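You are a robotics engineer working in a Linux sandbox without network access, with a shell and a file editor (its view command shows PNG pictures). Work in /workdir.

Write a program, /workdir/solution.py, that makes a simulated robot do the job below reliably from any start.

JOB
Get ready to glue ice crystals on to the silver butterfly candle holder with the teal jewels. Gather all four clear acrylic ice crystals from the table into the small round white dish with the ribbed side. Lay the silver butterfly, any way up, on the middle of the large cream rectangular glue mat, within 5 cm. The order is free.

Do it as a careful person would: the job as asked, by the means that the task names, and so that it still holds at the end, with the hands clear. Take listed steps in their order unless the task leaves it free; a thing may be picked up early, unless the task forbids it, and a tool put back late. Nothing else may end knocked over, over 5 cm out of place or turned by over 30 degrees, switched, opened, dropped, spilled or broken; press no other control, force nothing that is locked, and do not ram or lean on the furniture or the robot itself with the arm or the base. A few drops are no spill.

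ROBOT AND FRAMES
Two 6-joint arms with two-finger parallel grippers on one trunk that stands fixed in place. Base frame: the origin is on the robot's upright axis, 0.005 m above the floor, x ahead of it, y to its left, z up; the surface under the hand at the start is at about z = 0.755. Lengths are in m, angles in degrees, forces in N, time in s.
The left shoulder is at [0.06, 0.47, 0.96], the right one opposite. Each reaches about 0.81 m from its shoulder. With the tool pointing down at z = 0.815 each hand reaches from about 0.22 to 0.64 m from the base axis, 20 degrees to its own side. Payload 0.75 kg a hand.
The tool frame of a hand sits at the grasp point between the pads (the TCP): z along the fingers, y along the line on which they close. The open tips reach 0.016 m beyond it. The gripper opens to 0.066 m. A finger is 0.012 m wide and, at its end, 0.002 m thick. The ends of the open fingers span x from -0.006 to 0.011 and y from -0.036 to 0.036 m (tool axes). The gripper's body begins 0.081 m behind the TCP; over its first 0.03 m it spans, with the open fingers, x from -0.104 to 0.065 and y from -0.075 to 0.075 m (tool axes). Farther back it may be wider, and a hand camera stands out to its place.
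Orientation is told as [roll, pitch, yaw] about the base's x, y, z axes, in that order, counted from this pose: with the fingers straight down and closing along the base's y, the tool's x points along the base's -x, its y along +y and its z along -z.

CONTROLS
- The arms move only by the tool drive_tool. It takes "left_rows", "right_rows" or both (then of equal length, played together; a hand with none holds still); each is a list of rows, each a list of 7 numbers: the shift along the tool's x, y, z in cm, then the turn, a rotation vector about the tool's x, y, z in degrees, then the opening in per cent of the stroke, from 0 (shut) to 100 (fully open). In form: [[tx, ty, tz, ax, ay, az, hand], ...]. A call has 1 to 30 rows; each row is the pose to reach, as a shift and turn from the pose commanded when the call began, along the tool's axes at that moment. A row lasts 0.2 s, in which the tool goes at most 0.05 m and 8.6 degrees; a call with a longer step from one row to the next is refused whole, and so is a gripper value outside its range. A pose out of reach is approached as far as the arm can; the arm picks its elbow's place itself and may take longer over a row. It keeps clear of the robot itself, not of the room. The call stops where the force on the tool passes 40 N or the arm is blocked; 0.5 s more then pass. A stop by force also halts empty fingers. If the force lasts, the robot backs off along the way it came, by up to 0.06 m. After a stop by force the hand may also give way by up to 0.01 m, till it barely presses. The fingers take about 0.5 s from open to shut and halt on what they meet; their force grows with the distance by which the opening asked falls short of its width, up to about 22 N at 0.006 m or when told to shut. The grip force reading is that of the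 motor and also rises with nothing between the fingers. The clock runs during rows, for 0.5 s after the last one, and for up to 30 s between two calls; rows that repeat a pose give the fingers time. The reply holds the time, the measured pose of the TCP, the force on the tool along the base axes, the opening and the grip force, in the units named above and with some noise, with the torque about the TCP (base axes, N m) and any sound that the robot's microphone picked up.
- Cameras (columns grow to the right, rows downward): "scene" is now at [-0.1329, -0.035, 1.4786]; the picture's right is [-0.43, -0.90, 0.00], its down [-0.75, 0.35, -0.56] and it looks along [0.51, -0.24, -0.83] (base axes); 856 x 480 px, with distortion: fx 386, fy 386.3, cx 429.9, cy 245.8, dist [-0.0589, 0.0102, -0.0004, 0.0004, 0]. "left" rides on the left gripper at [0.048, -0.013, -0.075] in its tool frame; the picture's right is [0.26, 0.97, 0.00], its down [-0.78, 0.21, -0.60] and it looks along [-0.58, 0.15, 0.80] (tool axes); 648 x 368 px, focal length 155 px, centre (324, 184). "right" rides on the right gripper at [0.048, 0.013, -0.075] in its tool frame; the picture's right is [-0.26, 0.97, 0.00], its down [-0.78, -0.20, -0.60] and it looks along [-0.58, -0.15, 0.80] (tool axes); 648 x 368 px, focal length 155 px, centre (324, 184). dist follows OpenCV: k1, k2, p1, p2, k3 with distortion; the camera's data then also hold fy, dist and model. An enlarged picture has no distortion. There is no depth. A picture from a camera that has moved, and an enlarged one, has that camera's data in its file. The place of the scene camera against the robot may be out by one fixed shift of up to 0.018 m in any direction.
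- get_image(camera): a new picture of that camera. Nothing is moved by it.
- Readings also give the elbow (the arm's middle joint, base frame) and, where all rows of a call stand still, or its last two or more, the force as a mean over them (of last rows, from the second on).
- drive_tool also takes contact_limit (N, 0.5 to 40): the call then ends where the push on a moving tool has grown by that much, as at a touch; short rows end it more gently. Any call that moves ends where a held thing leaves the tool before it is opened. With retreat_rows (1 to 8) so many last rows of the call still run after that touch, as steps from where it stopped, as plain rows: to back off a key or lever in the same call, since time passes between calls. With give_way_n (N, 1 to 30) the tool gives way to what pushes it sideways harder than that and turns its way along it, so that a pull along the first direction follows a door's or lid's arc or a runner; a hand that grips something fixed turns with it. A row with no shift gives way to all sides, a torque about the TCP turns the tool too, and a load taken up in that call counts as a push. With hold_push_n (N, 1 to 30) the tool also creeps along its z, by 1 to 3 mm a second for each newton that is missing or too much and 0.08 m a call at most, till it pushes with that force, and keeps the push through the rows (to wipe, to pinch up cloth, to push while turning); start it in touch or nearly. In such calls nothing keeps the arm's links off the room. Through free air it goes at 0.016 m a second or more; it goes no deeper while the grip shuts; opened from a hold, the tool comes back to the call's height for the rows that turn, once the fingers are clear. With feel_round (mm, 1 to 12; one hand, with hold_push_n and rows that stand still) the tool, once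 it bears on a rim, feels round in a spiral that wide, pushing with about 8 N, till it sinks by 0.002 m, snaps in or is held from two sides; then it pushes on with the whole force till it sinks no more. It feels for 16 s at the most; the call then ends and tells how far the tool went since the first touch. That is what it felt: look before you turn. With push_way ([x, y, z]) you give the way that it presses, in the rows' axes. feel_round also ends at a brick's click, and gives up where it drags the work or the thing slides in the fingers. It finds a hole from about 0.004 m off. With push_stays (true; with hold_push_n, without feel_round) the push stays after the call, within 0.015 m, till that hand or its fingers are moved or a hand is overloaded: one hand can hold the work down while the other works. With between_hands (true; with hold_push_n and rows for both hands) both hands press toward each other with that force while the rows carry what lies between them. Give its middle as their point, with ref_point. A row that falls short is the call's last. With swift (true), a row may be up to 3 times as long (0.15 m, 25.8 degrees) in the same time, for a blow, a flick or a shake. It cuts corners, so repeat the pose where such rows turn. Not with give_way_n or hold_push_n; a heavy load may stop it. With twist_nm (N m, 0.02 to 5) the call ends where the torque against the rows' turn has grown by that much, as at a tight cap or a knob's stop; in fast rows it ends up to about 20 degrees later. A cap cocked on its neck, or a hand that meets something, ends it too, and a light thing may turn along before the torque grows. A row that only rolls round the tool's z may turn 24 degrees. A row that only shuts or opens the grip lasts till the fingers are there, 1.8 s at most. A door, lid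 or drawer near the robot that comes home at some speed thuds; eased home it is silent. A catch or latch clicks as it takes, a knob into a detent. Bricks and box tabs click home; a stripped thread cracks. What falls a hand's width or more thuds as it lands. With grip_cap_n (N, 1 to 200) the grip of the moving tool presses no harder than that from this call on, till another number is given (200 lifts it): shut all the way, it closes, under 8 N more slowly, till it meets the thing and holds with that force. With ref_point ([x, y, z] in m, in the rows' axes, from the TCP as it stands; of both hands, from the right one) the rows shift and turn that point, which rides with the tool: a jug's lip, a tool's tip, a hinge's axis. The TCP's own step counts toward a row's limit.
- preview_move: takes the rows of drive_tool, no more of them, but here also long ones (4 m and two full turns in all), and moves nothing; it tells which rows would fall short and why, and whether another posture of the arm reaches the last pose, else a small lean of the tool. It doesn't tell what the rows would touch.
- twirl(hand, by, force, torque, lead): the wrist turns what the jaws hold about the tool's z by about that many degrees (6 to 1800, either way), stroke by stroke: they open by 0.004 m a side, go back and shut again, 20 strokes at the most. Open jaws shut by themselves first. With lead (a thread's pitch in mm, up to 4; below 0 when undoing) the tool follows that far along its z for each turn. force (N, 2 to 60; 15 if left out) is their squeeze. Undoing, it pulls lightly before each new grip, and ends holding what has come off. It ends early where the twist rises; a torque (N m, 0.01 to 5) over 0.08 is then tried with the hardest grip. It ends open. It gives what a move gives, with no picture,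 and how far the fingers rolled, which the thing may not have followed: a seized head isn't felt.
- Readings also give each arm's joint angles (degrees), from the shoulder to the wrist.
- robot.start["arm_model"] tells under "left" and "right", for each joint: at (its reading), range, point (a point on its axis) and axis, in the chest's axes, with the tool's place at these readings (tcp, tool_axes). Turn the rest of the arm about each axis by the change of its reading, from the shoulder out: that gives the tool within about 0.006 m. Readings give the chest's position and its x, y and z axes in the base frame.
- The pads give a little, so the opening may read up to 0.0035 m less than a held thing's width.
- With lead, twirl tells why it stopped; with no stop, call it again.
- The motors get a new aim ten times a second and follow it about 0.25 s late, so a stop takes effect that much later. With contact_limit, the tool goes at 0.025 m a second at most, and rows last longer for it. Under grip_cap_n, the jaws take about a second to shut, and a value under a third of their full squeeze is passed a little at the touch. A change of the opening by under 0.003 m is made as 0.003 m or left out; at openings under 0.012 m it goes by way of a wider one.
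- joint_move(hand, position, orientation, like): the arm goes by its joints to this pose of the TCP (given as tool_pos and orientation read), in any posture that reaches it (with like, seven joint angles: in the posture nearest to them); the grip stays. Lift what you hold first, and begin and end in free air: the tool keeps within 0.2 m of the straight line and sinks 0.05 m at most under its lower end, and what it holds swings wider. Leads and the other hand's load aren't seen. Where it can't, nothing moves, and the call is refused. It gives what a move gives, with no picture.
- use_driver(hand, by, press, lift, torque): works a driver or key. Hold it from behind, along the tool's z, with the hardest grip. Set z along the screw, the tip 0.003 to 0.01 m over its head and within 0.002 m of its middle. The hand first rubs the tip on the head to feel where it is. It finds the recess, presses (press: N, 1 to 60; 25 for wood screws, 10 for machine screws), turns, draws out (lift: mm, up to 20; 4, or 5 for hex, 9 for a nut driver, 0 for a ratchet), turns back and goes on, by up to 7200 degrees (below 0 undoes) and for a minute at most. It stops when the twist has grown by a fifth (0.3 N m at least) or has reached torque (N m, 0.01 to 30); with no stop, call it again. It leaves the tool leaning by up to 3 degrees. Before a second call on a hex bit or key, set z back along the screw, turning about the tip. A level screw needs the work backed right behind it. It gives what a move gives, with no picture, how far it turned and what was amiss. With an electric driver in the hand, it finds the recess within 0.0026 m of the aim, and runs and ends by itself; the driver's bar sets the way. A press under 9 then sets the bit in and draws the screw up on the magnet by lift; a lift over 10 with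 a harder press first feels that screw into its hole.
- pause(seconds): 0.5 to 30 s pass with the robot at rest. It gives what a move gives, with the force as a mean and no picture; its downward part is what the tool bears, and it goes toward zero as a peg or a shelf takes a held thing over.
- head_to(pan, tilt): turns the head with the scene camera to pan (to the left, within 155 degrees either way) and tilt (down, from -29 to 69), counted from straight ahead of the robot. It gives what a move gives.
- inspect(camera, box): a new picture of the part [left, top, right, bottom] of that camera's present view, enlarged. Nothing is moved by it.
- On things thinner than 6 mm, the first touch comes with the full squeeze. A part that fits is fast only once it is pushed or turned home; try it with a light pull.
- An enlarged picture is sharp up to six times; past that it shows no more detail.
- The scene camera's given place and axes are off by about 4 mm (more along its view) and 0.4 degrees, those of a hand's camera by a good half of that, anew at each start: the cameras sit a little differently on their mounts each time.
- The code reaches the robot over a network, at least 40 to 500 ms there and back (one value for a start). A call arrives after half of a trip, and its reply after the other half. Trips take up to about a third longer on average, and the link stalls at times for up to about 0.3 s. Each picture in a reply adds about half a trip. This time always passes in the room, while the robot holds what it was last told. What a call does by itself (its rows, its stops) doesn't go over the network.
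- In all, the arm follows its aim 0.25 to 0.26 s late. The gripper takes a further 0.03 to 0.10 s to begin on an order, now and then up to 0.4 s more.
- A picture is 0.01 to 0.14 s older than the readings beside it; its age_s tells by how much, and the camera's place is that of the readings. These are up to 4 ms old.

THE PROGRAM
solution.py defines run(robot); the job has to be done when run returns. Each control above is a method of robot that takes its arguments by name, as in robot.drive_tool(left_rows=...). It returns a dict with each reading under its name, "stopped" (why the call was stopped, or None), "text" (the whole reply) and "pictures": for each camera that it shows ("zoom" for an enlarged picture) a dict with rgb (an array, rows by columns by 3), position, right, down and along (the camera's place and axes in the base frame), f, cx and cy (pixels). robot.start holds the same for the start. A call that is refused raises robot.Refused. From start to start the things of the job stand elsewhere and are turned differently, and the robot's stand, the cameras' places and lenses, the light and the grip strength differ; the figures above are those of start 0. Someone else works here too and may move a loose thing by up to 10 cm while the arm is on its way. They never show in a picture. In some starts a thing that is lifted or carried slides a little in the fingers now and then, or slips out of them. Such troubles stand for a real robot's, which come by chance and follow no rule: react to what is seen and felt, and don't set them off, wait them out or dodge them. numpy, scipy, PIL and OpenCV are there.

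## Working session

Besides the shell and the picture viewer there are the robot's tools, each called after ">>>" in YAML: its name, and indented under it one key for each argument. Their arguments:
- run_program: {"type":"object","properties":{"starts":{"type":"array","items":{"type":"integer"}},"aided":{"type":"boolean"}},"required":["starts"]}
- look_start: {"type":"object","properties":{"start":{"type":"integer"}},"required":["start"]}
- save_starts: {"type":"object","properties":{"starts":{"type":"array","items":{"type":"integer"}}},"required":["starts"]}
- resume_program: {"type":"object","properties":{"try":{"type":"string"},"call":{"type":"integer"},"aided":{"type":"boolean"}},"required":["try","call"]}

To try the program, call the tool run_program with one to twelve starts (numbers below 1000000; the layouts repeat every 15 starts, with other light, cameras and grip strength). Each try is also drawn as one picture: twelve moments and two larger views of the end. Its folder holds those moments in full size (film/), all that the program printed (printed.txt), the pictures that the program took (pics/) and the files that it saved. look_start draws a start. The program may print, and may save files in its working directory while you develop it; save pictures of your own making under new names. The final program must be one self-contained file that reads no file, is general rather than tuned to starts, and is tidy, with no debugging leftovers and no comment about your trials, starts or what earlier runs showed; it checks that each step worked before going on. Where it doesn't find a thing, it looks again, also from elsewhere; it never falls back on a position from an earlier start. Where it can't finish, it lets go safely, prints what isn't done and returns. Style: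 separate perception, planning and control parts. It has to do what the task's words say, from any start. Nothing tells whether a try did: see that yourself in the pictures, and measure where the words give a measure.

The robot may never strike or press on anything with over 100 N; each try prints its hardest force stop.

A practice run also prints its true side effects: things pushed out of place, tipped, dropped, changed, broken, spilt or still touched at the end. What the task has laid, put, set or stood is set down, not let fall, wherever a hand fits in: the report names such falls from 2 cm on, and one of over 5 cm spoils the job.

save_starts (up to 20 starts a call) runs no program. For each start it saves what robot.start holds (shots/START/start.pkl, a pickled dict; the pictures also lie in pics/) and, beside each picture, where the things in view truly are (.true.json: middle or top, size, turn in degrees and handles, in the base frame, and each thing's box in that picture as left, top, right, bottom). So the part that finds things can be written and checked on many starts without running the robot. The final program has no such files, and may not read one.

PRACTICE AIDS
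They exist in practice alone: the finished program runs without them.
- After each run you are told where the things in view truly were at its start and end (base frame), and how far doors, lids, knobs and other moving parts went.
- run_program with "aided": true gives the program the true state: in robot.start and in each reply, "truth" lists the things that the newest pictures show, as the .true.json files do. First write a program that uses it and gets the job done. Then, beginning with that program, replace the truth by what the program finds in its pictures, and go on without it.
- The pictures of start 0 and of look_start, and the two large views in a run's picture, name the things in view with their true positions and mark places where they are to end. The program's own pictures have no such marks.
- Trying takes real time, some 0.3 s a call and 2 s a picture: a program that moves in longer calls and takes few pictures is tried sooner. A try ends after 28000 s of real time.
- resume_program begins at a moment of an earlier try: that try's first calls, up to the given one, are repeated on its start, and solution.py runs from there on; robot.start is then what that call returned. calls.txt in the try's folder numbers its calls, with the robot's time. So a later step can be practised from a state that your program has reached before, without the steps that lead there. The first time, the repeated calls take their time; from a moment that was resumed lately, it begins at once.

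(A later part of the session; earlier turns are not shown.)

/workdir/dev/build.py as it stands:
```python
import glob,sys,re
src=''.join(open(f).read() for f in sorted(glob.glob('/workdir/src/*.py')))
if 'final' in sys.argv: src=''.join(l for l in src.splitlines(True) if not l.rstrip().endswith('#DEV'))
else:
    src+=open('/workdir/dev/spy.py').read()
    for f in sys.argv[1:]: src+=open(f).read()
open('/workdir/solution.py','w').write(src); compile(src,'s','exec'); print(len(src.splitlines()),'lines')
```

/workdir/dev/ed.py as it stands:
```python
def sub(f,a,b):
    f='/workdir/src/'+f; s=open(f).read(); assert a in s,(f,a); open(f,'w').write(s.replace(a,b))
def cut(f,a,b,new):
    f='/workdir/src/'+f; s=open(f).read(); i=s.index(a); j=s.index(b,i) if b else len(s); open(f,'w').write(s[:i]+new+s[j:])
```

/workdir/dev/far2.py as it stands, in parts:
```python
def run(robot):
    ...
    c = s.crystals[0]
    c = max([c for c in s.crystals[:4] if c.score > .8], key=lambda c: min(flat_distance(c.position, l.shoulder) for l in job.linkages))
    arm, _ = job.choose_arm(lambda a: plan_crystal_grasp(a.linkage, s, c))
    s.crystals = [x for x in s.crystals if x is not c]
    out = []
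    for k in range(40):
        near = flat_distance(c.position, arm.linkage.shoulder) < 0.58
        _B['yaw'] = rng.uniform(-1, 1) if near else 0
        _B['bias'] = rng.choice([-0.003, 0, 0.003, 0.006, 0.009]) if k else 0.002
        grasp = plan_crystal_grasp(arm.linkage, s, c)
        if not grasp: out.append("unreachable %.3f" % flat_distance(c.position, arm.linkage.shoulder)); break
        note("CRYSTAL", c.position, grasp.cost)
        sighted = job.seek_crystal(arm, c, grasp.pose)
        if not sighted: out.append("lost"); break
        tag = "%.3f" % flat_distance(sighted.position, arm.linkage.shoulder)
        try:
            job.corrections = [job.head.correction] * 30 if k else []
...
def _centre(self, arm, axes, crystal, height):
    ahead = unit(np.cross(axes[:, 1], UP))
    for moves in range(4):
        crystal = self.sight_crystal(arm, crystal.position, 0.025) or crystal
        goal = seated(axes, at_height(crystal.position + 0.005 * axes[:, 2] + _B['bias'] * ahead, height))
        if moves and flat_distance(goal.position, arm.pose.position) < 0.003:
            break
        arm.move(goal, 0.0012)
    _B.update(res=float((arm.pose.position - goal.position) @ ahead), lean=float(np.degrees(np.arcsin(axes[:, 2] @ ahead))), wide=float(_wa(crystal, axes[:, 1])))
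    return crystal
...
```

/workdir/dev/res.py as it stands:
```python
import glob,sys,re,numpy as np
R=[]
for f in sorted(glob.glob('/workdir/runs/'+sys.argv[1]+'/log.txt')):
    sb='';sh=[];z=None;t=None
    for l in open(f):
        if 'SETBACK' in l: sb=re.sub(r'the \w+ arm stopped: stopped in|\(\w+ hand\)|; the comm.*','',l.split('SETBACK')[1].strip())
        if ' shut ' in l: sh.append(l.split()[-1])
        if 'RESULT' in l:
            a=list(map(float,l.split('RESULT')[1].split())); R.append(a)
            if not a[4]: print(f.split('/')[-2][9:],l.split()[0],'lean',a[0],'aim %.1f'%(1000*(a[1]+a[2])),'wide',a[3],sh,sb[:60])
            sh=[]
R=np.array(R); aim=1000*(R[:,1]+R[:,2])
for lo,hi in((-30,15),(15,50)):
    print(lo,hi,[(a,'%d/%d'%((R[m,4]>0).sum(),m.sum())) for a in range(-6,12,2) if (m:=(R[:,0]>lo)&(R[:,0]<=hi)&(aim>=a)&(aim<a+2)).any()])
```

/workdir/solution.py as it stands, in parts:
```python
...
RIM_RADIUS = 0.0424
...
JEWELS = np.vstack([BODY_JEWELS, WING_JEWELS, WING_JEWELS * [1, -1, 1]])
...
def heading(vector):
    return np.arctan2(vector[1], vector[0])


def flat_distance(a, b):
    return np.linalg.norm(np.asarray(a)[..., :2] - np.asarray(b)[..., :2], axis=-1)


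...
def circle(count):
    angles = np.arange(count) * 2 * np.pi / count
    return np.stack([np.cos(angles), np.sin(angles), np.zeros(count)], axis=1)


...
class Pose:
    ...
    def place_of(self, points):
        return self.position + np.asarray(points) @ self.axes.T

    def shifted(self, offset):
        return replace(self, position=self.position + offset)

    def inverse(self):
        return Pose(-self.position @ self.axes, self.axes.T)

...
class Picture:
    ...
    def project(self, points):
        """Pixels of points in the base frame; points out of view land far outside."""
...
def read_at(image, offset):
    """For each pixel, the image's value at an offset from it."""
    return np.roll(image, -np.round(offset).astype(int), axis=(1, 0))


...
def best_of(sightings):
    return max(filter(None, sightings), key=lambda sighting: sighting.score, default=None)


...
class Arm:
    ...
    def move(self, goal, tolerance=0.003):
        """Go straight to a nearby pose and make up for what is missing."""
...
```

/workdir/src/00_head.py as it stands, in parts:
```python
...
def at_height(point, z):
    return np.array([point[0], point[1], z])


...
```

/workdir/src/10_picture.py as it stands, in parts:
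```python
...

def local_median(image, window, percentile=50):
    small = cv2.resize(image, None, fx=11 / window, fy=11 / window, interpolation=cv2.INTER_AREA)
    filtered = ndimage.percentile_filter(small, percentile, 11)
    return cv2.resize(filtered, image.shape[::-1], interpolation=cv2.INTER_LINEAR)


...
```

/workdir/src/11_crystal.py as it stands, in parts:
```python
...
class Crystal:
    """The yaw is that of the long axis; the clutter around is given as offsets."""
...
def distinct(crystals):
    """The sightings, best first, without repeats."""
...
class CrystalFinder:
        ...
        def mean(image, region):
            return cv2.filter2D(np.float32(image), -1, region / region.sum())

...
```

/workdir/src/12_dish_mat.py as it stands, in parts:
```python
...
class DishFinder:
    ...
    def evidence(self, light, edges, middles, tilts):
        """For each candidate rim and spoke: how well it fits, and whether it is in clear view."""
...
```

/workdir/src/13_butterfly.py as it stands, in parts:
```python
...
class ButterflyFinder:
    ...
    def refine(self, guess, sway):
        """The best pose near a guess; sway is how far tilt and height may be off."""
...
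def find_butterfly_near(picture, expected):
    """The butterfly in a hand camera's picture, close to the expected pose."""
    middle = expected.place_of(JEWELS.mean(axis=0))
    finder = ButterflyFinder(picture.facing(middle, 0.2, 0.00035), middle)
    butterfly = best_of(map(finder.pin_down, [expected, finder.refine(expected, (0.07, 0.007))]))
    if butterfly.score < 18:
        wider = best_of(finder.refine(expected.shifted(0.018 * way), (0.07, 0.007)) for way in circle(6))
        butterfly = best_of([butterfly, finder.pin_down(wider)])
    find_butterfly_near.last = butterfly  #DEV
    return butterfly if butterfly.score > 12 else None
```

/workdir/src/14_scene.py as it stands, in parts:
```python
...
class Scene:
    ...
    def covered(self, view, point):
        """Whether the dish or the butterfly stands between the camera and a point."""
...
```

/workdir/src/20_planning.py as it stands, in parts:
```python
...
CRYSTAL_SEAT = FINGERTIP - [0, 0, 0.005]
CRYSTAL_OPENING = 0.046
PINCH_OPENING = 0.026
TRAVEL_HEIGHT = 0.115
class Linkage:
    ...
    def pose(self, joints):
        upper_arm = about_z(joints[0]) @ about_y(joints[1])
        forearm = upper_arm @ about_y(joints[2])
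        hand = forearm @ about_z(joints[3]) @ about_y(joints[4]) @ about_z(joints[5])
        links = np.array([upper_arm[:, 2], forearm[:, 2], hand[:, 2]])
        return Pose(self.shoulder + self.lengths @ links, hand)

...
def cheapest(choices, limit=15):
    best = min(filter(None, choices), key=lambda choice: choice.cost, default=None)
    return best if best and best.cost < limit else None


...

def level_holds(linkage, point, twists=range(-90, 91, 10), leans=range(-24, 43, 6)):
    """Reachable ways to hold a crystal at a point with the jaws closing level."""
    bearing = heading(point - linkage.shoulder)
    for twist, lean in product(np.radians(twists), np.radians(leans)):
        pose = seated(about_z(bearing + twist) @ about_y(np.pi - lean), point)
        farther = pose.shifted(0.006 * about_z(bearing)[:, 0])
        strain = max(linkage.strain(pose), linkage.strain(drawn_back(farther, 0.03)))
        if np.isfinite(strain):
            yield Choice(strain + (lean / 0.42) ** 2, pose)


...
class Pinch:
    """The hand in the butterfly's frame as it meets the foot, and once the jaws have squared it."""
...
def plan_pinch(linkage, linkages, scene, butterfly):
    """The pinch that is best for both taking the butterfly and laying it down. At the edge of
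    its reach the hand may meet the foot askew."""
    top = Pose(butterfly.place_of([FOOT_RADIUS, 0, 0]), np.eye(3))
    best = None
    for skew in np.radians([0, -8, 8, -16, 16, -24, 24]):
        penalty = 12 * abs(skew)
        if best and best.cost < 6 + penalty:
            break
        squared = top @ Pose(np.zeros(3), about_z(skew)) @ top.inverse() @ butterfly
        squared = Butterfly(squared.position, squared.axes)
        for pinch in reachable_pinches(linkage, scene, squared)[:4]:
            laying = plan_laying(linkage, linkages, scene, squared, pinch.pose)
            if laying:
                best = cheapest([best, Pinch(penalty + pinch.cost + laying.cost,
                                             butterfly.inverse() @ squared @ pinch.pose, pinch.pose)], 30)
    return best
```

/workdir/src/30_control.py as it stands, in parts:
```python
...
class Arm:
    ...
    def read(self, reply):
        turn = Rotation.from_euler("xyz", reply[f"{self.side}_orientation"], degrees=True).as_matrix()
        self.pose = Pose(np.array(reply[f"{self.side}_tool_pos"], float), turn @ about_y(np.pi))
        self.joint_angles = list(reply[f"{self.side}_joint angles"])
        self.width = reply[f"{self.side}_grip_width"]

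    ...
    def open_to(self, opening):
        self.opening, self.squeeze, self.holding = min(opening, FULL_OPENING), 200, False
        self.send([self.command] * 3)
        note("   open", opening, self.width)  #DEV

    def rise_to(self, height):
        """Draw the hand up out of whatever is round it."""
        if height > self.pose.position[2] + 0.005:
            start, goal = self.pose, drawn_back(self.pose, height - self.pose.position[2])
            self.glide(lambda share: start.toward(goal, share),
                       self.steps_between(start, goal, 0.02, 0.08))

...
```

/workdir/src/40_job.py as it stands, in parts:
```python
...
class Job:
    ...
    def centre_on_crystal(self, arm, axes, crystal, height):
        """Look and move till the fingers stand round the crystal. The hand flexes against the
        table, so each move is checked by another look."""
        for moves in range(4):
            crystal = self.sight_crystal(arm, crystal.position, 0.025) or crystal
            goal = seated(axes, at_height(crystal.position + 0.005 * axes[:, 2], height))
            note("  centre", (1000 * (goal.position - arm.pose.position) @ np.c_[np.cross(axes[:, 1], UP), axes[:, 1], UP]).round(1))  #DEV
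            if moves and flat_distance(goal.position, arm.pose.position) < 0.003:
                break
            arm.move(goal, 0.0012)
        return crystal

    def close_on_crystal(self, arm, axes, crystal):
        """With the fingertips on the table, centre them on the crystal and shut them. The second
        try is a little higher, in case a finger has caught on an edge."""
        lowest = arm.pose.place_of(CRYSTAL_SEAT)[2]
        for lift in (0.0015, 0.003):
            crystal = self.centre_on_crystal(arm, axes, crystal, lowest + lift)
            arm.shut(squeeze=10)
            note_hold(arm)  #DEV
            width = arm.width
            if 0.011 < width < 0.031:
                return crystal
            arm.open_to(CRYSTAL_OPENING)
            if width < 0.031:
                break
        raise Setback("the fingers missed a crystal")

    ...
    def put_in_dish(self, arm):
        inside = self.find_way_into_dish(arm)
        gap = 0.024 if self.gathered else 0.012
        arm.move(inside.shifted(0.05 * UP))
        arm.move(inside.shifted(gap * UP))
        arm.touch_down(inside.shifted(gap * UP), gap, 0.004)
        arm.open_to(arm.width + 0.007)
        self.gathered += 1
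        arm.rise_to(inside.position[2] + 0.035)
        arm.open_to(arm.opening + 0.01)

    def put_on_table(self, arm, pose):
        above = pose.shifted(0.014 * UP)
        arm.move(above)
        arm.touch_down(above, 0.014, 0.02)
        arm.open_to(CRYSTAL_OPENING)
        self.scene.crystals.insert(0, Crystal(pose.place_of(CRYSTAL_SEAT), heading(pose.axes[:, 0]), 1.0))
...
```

```bash
cd /workdir && awk -F'[][ ]+' '($2>=112 && $2<=132)' runs/031_start11/log.txt | grep -E "move|touch|SETB|centre" | cut -c1-250; cd dev; python3 - <<'E'
from ed import *
sub('40_job.py','at_height(crystal.position + 0.005 * axes[:, 2], height)','at_height(crystal.position + axes @ CRYSTAL_OVERREACH, height)')
sub('20_planning.py','''CRYSTAL_OPENING = 0.046
''','''CRYSTAL_OVERREACH = np.array([-0.0025, 0.0, 0.008])
CRYSTAL_OPENING = 0.046
''')
sub('40_job.py','''        arm.open_to(arm.width + 0.007)
        self.gathered += 1
        arm.rise_to(inside.position[2] + 0.035)
        arm.open_to(arm.opening + 0.01)
''','''        arm.open_to(arm.width + 0.007)
        self.gathered += 1
        self.leave_crystal(arm, inside)

    @staticmethod
    def leave_crystal(arm, pose):
        """Lift the loosened fingers off a crystal before they open wider."""
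        arm.rise_to(pose.position[2] + 0.035)
        arm.open_to(arm.opening + 0.01)
''')
sub('40_job.py','''        arm.open_to(CRYSTAL_OPENING)
        self.scene.crystals.insert''','''        arm.open_to(arm.width + 0.007)
        self.leave_crystal(arm, pose)
        self.scene.crystals.insert''')
s=open('far2.py').read()
s=s.replace("[-0.003, 0, 0.003, 0.006, 0.009]","[0.0]").replace("if k else 0.002","if k else 0.0").replace("0.005 * axes[:, 2] +","axes @ CRYSTAL_OVERREACH +")
open('far2.py','w').write(s)
E
cd ..; python3 dev/build.py dev/far2.py
```

```text
[113 172]    touch 0.0039 [5.  4.6 0.2 1.2] [ 0.6386 -0.7578  0.7805]
[117 178]    move right [ 0.6161 -0.75    0.8642] q [-29.  53.  58.  10.  40. -18.] errs [[-0.2, 0.7, 0.1]] rot [-0.1 -0.3  0.1]
[119 180]    move right [ 0.6308 -0.757   0.8392] q [-27.  58.  53.   0.  39.  -0.] errs [[-0.2, 0.5, -0.3]] rot [ 0.   0.  -0.2]
[121 182]    move right [ 0.6452 -0.7634  0.7972] q [-27.  66.  47.  -0.  37.   0.] errs [[0.7, -0.1, 1.8]] rot [ 0.1 -0.1 -0.1]
[126 187]    touch 0.0039 [ 4.1  4.6  3.1  1.  -0.3] [ 0.6467 -0.7637  0.7829]
[132 192]    move right [ 0.643  -0.7592  0.7844] q [-26.  66.  49.  -0.  35.   1.] errs [[-1.2, -2.3, 1.0], [1.2, 0.5, 0.9], [1.2, 0.2, 0.8], [1.1, -0.7, 0.9], [-4.4, 2.0, -7.9]] rot [ 0.   0.6 -0.2]
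[132 192] SETBACK the right hand is held up
1851 lines
```

>>> run_program:
  starts: [11,71,23,3]
  aided: true

```text
start 11: the program ran to its end; ended at 1644 s after 1318 calls; force stops 0; side effects: none; picture: runs/032_start11/film.png
truly, at the start (base frame, m): acrylic ice crystal middle [0.745, -0.498, 0.768], turned -178.0 degrees; bead dish top [0.574, -0.506, 0.769], turned 68.0 degrees; acrylic ice crystal middle [0.667, -0.469, 0.768], turned 145.0 degrees; acrylic ice crystal middle [0.547, -0.397, 0.768], turned -117.0 degrees; acrylic ice crystal middle [0.46, -0.538, 0.768], turned 131.0 degrees; jewelled butterfly candle holder middle [0.744, -0.716, 0.779], turned 114.0 degrees; silicone glue mat middle [0.426, -0.788, 0.762], turned 172.0 degrees
truly, at the end (base frame, m): acrylic ice crystal middle [0.527, -0.626, 0.768], turned -90.0 degrees; acrylic ice crystal middle [0.667, -0.469, 0.768], turned 145.0 degrees; acrylic ice crystal middle [0.547, -0.397, 0.768], turned -117.0 degrees; acrylic ice crystal middle [0.46, -0.538, 0.768], turned 131.0 degrees; jewelled butterfly candle holder middle [0.744, -0.716, 0.779], turned 114.0 degrees; silicone glue mat middle [0.426, -0.788, 0.762], turned 172.0 degrees; bead dish middle [0.574, -0.506, 0.784], turned 68.0 degrees; four-stone rhinestone strip middle [0.756, -0.626, 0.762], turned 66.0 degrees; four-stone rhinestone strip middle [0.762, -0.627, 0.762], turned 68.0 degrees; three-stone rhinestone strip middle [0.764, -0.609, 0.762], turned 72.0 degrees; four-stone rhinestone strip middle [0.768, -0.629, 0.762], turned 66.0 degrees; three-stone rhinestone strip middle [0.769, -0.61, 0.762], turned 69.0 degrees; three-stone rhinestone strip middle [0.772,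 -0.633, 0.762], turned 66.0 degrees; three-stone rhinestone strip middle [0.77, -0.596, 0.762], turned 81.0 degrees; three-stone rhinestone strip middle [0.775, -0.612, 0.762], turned 65.0 degrees; three-stone rhinestone strip middle [0.776, -0.596, 0.762], turned 65.0 degrees
truly, parts that move: tweezers leg turns from 0 (shut) to 4 (open) degrees: -0 at the start, -0 to -0 on the way, -0 at the end
++++++++++++++++++++++++-++++++++-++++++

start 71: the program ran to its end; ended at 1721 s after 1337 calls; force stops 0; side effects: none; picture: runs/032_start71/film.png
truly, at the start (base frame, m): acrylic ice crystal middle [0.745, -0.498, 0.771], turned -178.0 degrees; acrylic ice crystal middle [0.667, -0.469, 0.771], turned 145.0 degrees; acrylic ice crystal middle [0.547, -0.397, 0.771], turned -117.0 degrees; acrylic ice crystal middle [0.46, -0.538, 0.771], turned 131.0 degrees; jewelled butterfly candle holder middle [0.744, -0.716, 0.783], turned 114.0 degrees; silicone glue mat middle [0.426, -0.788, 0.765], turned 172.0 degrees; bead dish middle [0.574, -0.506, 0.787], turned 68.0 degrees
truly, at the end (base frame, m): acrylic ice crystal middle [0.51, -0.624, 0.771], turned 131.0 degrees; acrylic ice crystal middle [0.667, -0.469, 0.771], turned 145.0 degrees; acrylic ice crystal middle [0.547, -0.397, 0.771], turned -117.0 degrees; acrylic ice crystal middle [0.46, -0.538, 0.771], turned 131.0 degrees; jewelled butterfly candle holder middle [0.744, -0.716, 0.783], turned 114.0 degrees; silicone glue mat middle [0.426, -0.788, 0.765], turned 172.0 degrees; bead dish middle [0.574, -0.506, 0.787], turned 68.0 degrees; large rhinestone sheet middle [0.799, -0.632, 0.764], turned -113.0 degrees; tweezers middle [0.817, -0.548, 0.769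], turned -33.0 degrees; tweezers leg middle [0.815, -0.54, 0.769], turned to -0.0 degrees (shut 0.0, open 4.0); hot glue stick middle [0.613, -0.937, 0.768], turned -130.0 degrees; wax gem picker middle [0.85, -0.528, 0.768], turned -44.0 degrees; hot glue stick middle [0.652, -0.969, 0.768], turned -130.0 degrees; cordless glue gun middle [0.466, -1.051, 0.828], turned -130.0 degrees; glue gun trigger middle [0.478, -1.037, 0.841], slid to -0.0 (shut 0.0, open 0.008); spare rhinestone sheet middle [0.901, -0.467, 0.764], turned -126.0 degrees
truly, parts that move: tweezers leg turns from 0 (shut) to 4 (open) degrees: -0 at the start, -0 to -0 on the way, -0 at the end; glue gun trigger slides from 0 (shut) to 8 (open) mm: -0 at the start, -0 to -0 on the way, -0 at the end
++++++++++++++++++++++++++++++++++++++++

start 23: the program ran to its end; ended at 1546 s after 1212 calls; force stops 0; side effects: none; picture: runs/032_start23/film.png
truly, at the start (base frame, m): acrylic ice crystal middle [0.402, -0.05, 0.776], turned -35.0 degrees; bead dish top [0.373, -0.335, 0.776], turned 111.0 degrees; acrylic ice crystal middle [0.49, -0.008, 0.776], turned 179.0 degrees; acrylic ice crystal middle [0.358, -0.093, 0.776], turned 87.0 degrees; acrylic ice crystal middle [0.316, -0.189, 0.776], turned 119.0 degrees; jewelled butterfly candle holder middle [0.605, -0.259, 0.787], turned 149.0 degrees; silicone glue mat middle [0.343, -0.541, 0.769], turned 152.0 degrees; bead dish middle [0.373, -0.335, 0.791], turned 111.0 degrees; hot glue stick middle [0.573, -0.635, 0.88], turned -95.0 degrees; sponge middle [0.592, 0.392, 0.785]; cordless glue gun middle [0.568, -0.692, 0.832], turned -95.0 degrees; hot glue stick middle [0.624, -0.514, 0.772], turned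 -95.0 degrees; water glass middle [0.716, 0.431, 0.811], turned -95.0 degrees; gift card middle [0.573, 0.233, 0.769], turned -92.0 degrees; hot glue stick middle [0.673, -0.519, 0.772], turned -95.0 degrees; clear cabochon middle [0.613, -0.184, 0.77], turned -95.0 degrees
truly, at the end (base frame, m): acrylic ice crystal middle [0.402, -0.05, 0.776], turned -35.0 degrees; bead dish top [0.373, -0.335, 0.776], turned 111.0 degrees; acrylic ice crystal middle [0.461, -0.081, 0.776], turned -153.0 degrees; acrylic ice crystal middle [0.358, -0.093, 0.776], turned 87.0 degrees; acrylic ice crystal middle [0.316, -0.189, 0.776], turned 119.0 degrees; jewelled butterfly candle holder middle [0.605, -0.259, 0.787], turned 149.0 degrees; silicone glue mat middle [0.343, -0.541, 0.769], turned 152.0 degrees; tweezers leg middle [0.562, -0.074, 0.773], turned to -0.0 degrees (shut 0.0, open 4.0); tweezers middle [0.569, -0.079, 0.773], turned 2.0 degrees; wax gem picker middle [0.584, -0.044, 0.772], turned -9.0 degrees; seven-stone rhinestone strip middle [0.541, 0.036, 0.77], turned -91.0 degrees; seven-stone rhinestone strip middle [0.561, 0.036, 0.77], turned -91.0 degrees; seven-stone rhinestone strip middle [0.581, 0.036, 0.77], turned -91.0 degrees; large rhinestone sheet middle [0.599, -0.161, 0.769], turned -77.0 degrees; spare rhinestone sheet middle [0.591, 0.035, 0.769], turned -91.0 degrees; clear cabochon middle [0.613, -0.184, 0.77], turned -95.0 degrees
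truly, parts that move: tweezers leg turns from 0 (shut) to 4 (open) degrees: -0 at the start, -0 to -0 on the way, -0 at the end
+++++++++++++++++++++++++++-++++++++++++

start 3: the program ran to its end; ended at 240 s after 156 calls; force stops 0; side effects: none; picture: runs/032_start3/film.png
truly, at the start (base frame, m): acrylic ice crystal middle [0.317, -0.052, 0.758], turned -38.0 degrees; bead dish top [0.425, -0.136, 0.759], turned 171.0 degrees; acrylic ice crystal middle [0.435, 0.08, 0.758], turned 20.0 degrees; acrylic ice crystal middle [0.227, -0.052, 0.758], turned 99.0 degrees; acrylic ice crystal middle [0.327, -0.15, 0.758], turned 63.0 degrees; jewelled butterfly candle holder middle [0.599, -0.205, 0.77], turned 157.0 degrees; silicone glue mat middle [0.427, -0.5, 0.752], turned 77.0 degrees; bead dish middle [0.425, -0.136, 0.774], turned 171.0 degrees; seven-stone rhinestone strip middle [0.494, 0.079, 0.752], turned -83.0 degrees; tweezers leg middle [0.53, -0.028, 0.756], turned to -0.0 degrees (shut 0.0, open 4.0); seven-stone rhinestone strip middle [0.514, 0.081, 0.752], turned -83.0 degrees; tweezers middle [0.537, -0.031, 0.756], turned 10.0 degrees; wax gem picker middle [0.548, 0.005, 0.755], turned -1.0 degrees; seven-stone rhinestone strip middle [0.534, 0.084, 0.752], turned -83.0 degrees; spare rhinestone sheet middle [0.544, 0.085, 0.751], turned -83.0 degrees; seven-stone rhinestone strip middle [0.553, 0.086, 0.752], turned -83.0 degrees
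truly, at the end (base frame, m): acrylic ice crystal middle [0.317, -0.052, 0.758], turned -38.0 degrees; bead dish top [0.425, -0.136, 0.759], turned 171.0 degrees; acrylic ice crystal middle [0.73, 0.463, 0.757], turned -9.0 degrees; acrylic ice crystal middle [0.227, -0.052, 0.758], turned 99.0 degrees; acrylic ice crystal middle [0.327, -0.15, 0.758], turned 63.0 degrees; jewelled butterfly candle holder middle [0.599, -0.205, 0.77], turned 157.0 degrees; silicone glue mat middle [0.427, -0.5, 0.752], turned 77.0 degrees; water glass middle [0.635, 0.468, 0.794], turned -73.0 degrees; ink pad middle [0.658, 0.366, 0.759], turned -87.0 degrees; gift box lid middle [0.87, 0.438, 0.855], turned -87.0 degrees; gift box middle [0.87, 0.438, 0.809], turned -87.0 degrees; sponge middle [0.494, 0.438, 0.767]; rubber stamp middle [0.625, 0.244, 0.784], turned -77.0 degrees; gift card middle [0.498, 0.278, 0.751], turned -84.0 degrees; kitchen scale middle [0.864, 0.177, 0.76], turned -87.0 degrees; teaspoon middle [0.549, 0.17, 0.758], turned 1.0 degrees
truly, parts that move: tweezers leg turns from 0 (shut) to 4 (open) degrees: -0 at the start, -0 to -0 on the way, -0 at the end
+----lost
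```

```bash
cd /workdir && python3 dev/res.py '032_*'; python3 - <<'E'
import re,glob,numpy as np
E=[]
for f in glob.glob('/workdir/runs/03[12]_start[127]*/log.txt'):
    L=open(f).read().splitlines()
    for i,l in enumerate(L):
        if ' shut ' in l:
            m=[x for x in L[i-4:i] if ' move ' in x]
            if m: E.append(eval(re.search(r'errs (.*) rot',m[-1]).group(1)))
for tol in (1.2,1.6,2.0,2.5):
    R=[next((e for e in x if np.linalg.norm(e)<tol),x[-1]) for x in E]; n=[next((k for k,e in enumerate(x) if np.linalg.norm(e)<tol),4) for x in E]
    R=np.array(R); print(tol,len(R),'iters',np.mean(n).round(2),'rms',np.sqrt((R**2).mean(0)).round(2),'high>1.5',(R[:,2]<-1.5).sum(),'norm>2.5',(np.linalg.norm(R,axis=1)>2.5).sum())
E
```

```text
11 [846 lean 30.0 aim -1.5 wide 0.0239 ['0.0'] the fingers missed a crystal
11 [1123 lean 36.0 aim -0.1 wide 0.0231 ['0.0'] the fingers missed a crystal
23 [851 lean 36.0 aim 2.4 wide 0.021 ['0.0'] the fingers missed a crystal
3 [89 lean 30.0 aim -1.0 wide 0.0207 ['0.019'] the left hand is held up
3 [110 lean 36.0 aim 0.2 wide 0.0225 ['0.0'] the fingers missed a crystal
3 [131 lean 36.0 aim -2.1 wide 0.0235 ['0.0'] the fingers missed a crystal
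3 [152 lean 36.0 aim -0.2 wide 0.0219 ['0.0'] the fingers missed a crystal
-30 15 [(-2, '18/18'), (0, '23/23')]
15 50 [(-4, '14/15'), (-2, '32/36'), (0, '26/27'), (2, '5/6')]
1.2 225 iters 1.65 rms [0.7  0.61 0.94] high>1.5 4 norm>2.5 6
1.6 225 iters 0.82 rms [0.64 0.67 0.78] high>1.5 2 norm>2.5 1
2.0 225 iters 0.37 rms [0.77 0.77 0.83] high>1.5 4 norm>2.5 1
2.5 225 iters 0.19 rms [0.86 0.85 0.85] high>1.5 9 norm>2.5 0
```

```bash
cd /workdir/dev && python3 - <<'E'
from ed import *
sub('40_job.py','arm.move(goal, 0.0012)','arm.move(goal, 0.0018)')
sub('20_planning.py','leans=range(-24, 43, 6)','leans=range(-24, 49, 6)')
sub('10_picture.py','''def local_median(image, window, percentile=50):
''','''def local_level(image, window, percentile=50):
    """For each pixel, a percentile of the values in a window round it."""
''')
sub('11_crystal.py','local_median','local_level')
E
cd .. && python3 dev/build.py final && awk 'length>104{print FILENAME":"NR": "length": "$0}' solution.py; python3 - <<'E'
import ast,re,collections
s=open('/workdir/solution.py').read(); t=ast.parse(s)
c=collections.Counter(re.findall(r'\w+',s))
for n in ast.walk(t):
    name=getattr(n,'name',None) or (n.id if isinstance(n,ast.Name) and isinstance(n.ctx,ast.Store) else n.attr if isinstance(n,ast.Attribute) and isinstance(n.ctx,ast.Store) else None)
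    if name and c[name.split('.')[-1]]<2: print('unused',name)
for f in ast.walk(t):
    if isinstance(f,ast.FunctionDef):
        st={n.id for n in ast.walk(f) if isinstance(n,ast.Name) and isinstance(n.ctx,ast.Store)}|{a.arg for a in f.args.args}
        ld={n.id for n in ast.walk(f) if isinstance(n,ast.Name) and isinstance(n.ctx,ast.Load)}
        if st-ld-{'_'}: print(f.name,st-ld-{'_'})
print(re.findall(r'.*(?:note|DEV|Spy|open\().*',s))
E
```

```text
1717 lines
solution.py:348: 107:             outline.append(read_at(self.sides[k], way * shape @ normal / np.sqrt(normal @ shape @ normal)))
solution.py:350: 107:             runs_on.append(np.minimum(*(read_at(self.sides[k - 6], way * normal * (border + gap * self.MM))
solution.py:372: 112:         turn, row, column = np.unravel_index(np.argmax(scores - 0.25 * off ** 2 - 10 * (off > 1)), scores.shape)
solution.py:487: 107:             fit, clear = self.evidence(light, edges, guess + tries[:, :3] @ shifts, tries[:, 3:] * sway[0])
solution.py:498: 107:         rim, around = (self.view.project(dish.rim + radius * self.SPOKES) for radius in (RIM_RADIUS, 0.08))
solution.py:702: 105:         wider = best_of(finder.refine(expected.shifted(0.018 * way), (0.07, 0.007)) for way in circle(6))
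solution.py:729: 110:             self.crystals = distinct(self.crystals + [c for c in found if not self.covered(view, c.position)])
solution.py:1110: 106:                                              butterfly.inverse() @ squared @ pinch.pose, pinch.pose)], 30)
solution.py:1303: 105:             if len(heights) > patience and heights[-1 - patience] - heights[-1] < 0.35 * patience * step:
solution.py:1368: 106:             return np.min([flat_distance(points, link.shoulder) for link in self.linkages], axis=0) < 0.85
solution.py:1630: 106:         self.scene.crystals.insert(0, Crystal(pose.place_of(CRYSTAL_SEAT), heading(pose.axes[:, 0]), 1.0))
unused numpy
unused __matmul__
[]
```

```bash
cd /workdir/dev && python3 - <<'E'
from ed import *
sub('11_crystal.py','''            outline.append(read_at(self.sides[k], way * shape @ normal / np.sqrt(normal @ shape @ normal)))
            border = (normal @ np.linalg.inv(shape) @ normal) ** -0.5
            runs_on.append(np.minimum(*(read_at(self.sides[k - 6], way * normal * (border + gap * self.MM))
                                        for gap in (3, 7))))
''','''            tangent_point = way * shape @ normal / np.sqrt(normal @ shape @ normal)
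            outline.append(read_at(self.sides[k], tangent_point))
            border = (normal @ np.linalg.inv(shape) @ normal) ** -0.5
            beyond = [way * normal * (border + gap * self.MM) for gap in (3, 7)]
            runs_on.append(np.minimum(*(read_at(self.sides[k - 6], offset) for offset in beyond)))
''')
sub('11_crystal.py','''        turn, row, column = np.unravel_index(np.argmax(scores - 0.25 * off ** 2 - 10 * (off > 1)), scores.shape)
''','''        best = np.argmax(scores - 0.25 * off ** 2 - 10 * (off > 1))
        turn, row, column = np.unravel_index(best, scores.shape)
''')
sub('12_dish_mat.py','''            fit, clear = self.evidence(light, edges, guess + tries[:, :3] @ shifts, tries[:, 3:] * sway[0])
''','''            middles, tilts = guess + tries[:, :3] @ shifts, tries[:, 3:] * sway[0]
            fit, clear = self.evidence(light, edges, middles, tilts)
''')
sub('12_dish_mat.py','''        rim, around = (self.view.project(dish.rim + radius * self.SPOKES) for radius in (RIM_RADIUS, 0.08))
''','''        rim, around = (self.view.project(dish.rim + radius * self.SPOKES)
                       for radius in (RIM_RADIUS, 0.08))
''')
sub('13_butterfly.py','''        wider = best_of(finder.refine(expected.shifted(0.018 * way), (0.07, 0.007)) for way in circle(6))
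''','''        wider = best_of(finder.refine(expected.shifted(0.018 * way), sway) for way in circle(6))
''')
sub('13_butterfly.py','''    middle = expected.place_of(JEWELS.mean(axis=0))
''','''    middle, sway = expected.place_of(JEWELS.mean(axis=0)), (0.07, 0.007)
''')
sub('13_butterfly.py','finder.refine(expected, (0.07, 0.007))','finder.refine(expected, sway)')
sub('14_scene.py','''            self.crystals = distinct(self.crystals + [c for c in found if not self.covered(view, c.position)])
''','''            in_the_open = [c for c in found if not self.covered(view, c.position)]
            self.crystals = distinct(self.crystals + in_the_open)
''')
sub('20_planning.py','''                best = cheapest([best, Pinch(penalty + pinch.cost + laying.cost,
                                             butterfly.inverse() @ squared @ pinch.pose, pinch.pose)], 30)
''','''                meeting = butterfly.inverse() @ squared @ pinch.pose
                cost = penalty + pinch.cost + laying.cost
                best = cheapest([best, Pinch(cost, meeting, pinch.pose)], 30)
''')
sub('30_control.py','''            if len(heights) > patience and heights[-1 - patience] - heights[-1] < 0.35 * patience * step:
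''','''            recent = heights[-1 - patience:]
            if len(recent) > patience and recent[0] - recent[-1] < 0.35 * patience * step:
''')
sub('40_job.py','''            return np.min([flat_distance(points, link.shoulder) for link in self.linkages], axis=0) < 0.85
''','''            distances = [flat_distance(points, linkage.shoulder) for linkage in self.linkages]
            return np.min(distances, axis=0) < 0.85
''')
sub('40_job.py','''        self.scene.crystals.insert(0, Crystal(pose.place_of(CRYSTAL_SEAT), heading(pose.axes[:, 0]), 1.0))
''','''        left_behind = Crystal(pose.place_of(CRYSTAL_SEAT), heading(pose.axes[:, 0]), 1.0)
        self.scene.crystals.insert(0, left_behind)
''')
E
cd .. && python3 dev/build.py final && awk 'length>104' solution.py; cp solution.py tmp/final_a.py; tail -22 solution.py
```

```text
1726 lines
        if self.gathered < CRYSTAL_COUNT:
            undone.append(f"only {self.gathered} of the crystals are known to be in the dish")
        if self.butterfly_trouble:
            undone.append(f"the butterfly is not known to lie on the mat ({self.butterfly_trouble})")
        if undone:
            print(f"Not done: {'; '.join(undone)}.")
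        else:
            print("Done: the crystals are in the dish and the butterfly lies on the mat.")

    def do(self):
        self.persist(self.gather_next, tries=20)
        self.persist(self.lay_butterfly, tries=8)
        if self.gathered < CRYSTAL_COUNT:
            # The butterfly may have hidden a crystal or left no room for the fingers.
            self.dismissed, self.fresh = [], False
            self.persist(self.gather_next, tries=8)
        self.persist(self.park, tries=3)
        self.report()


def run(robot):
    Job(robot).do()
```

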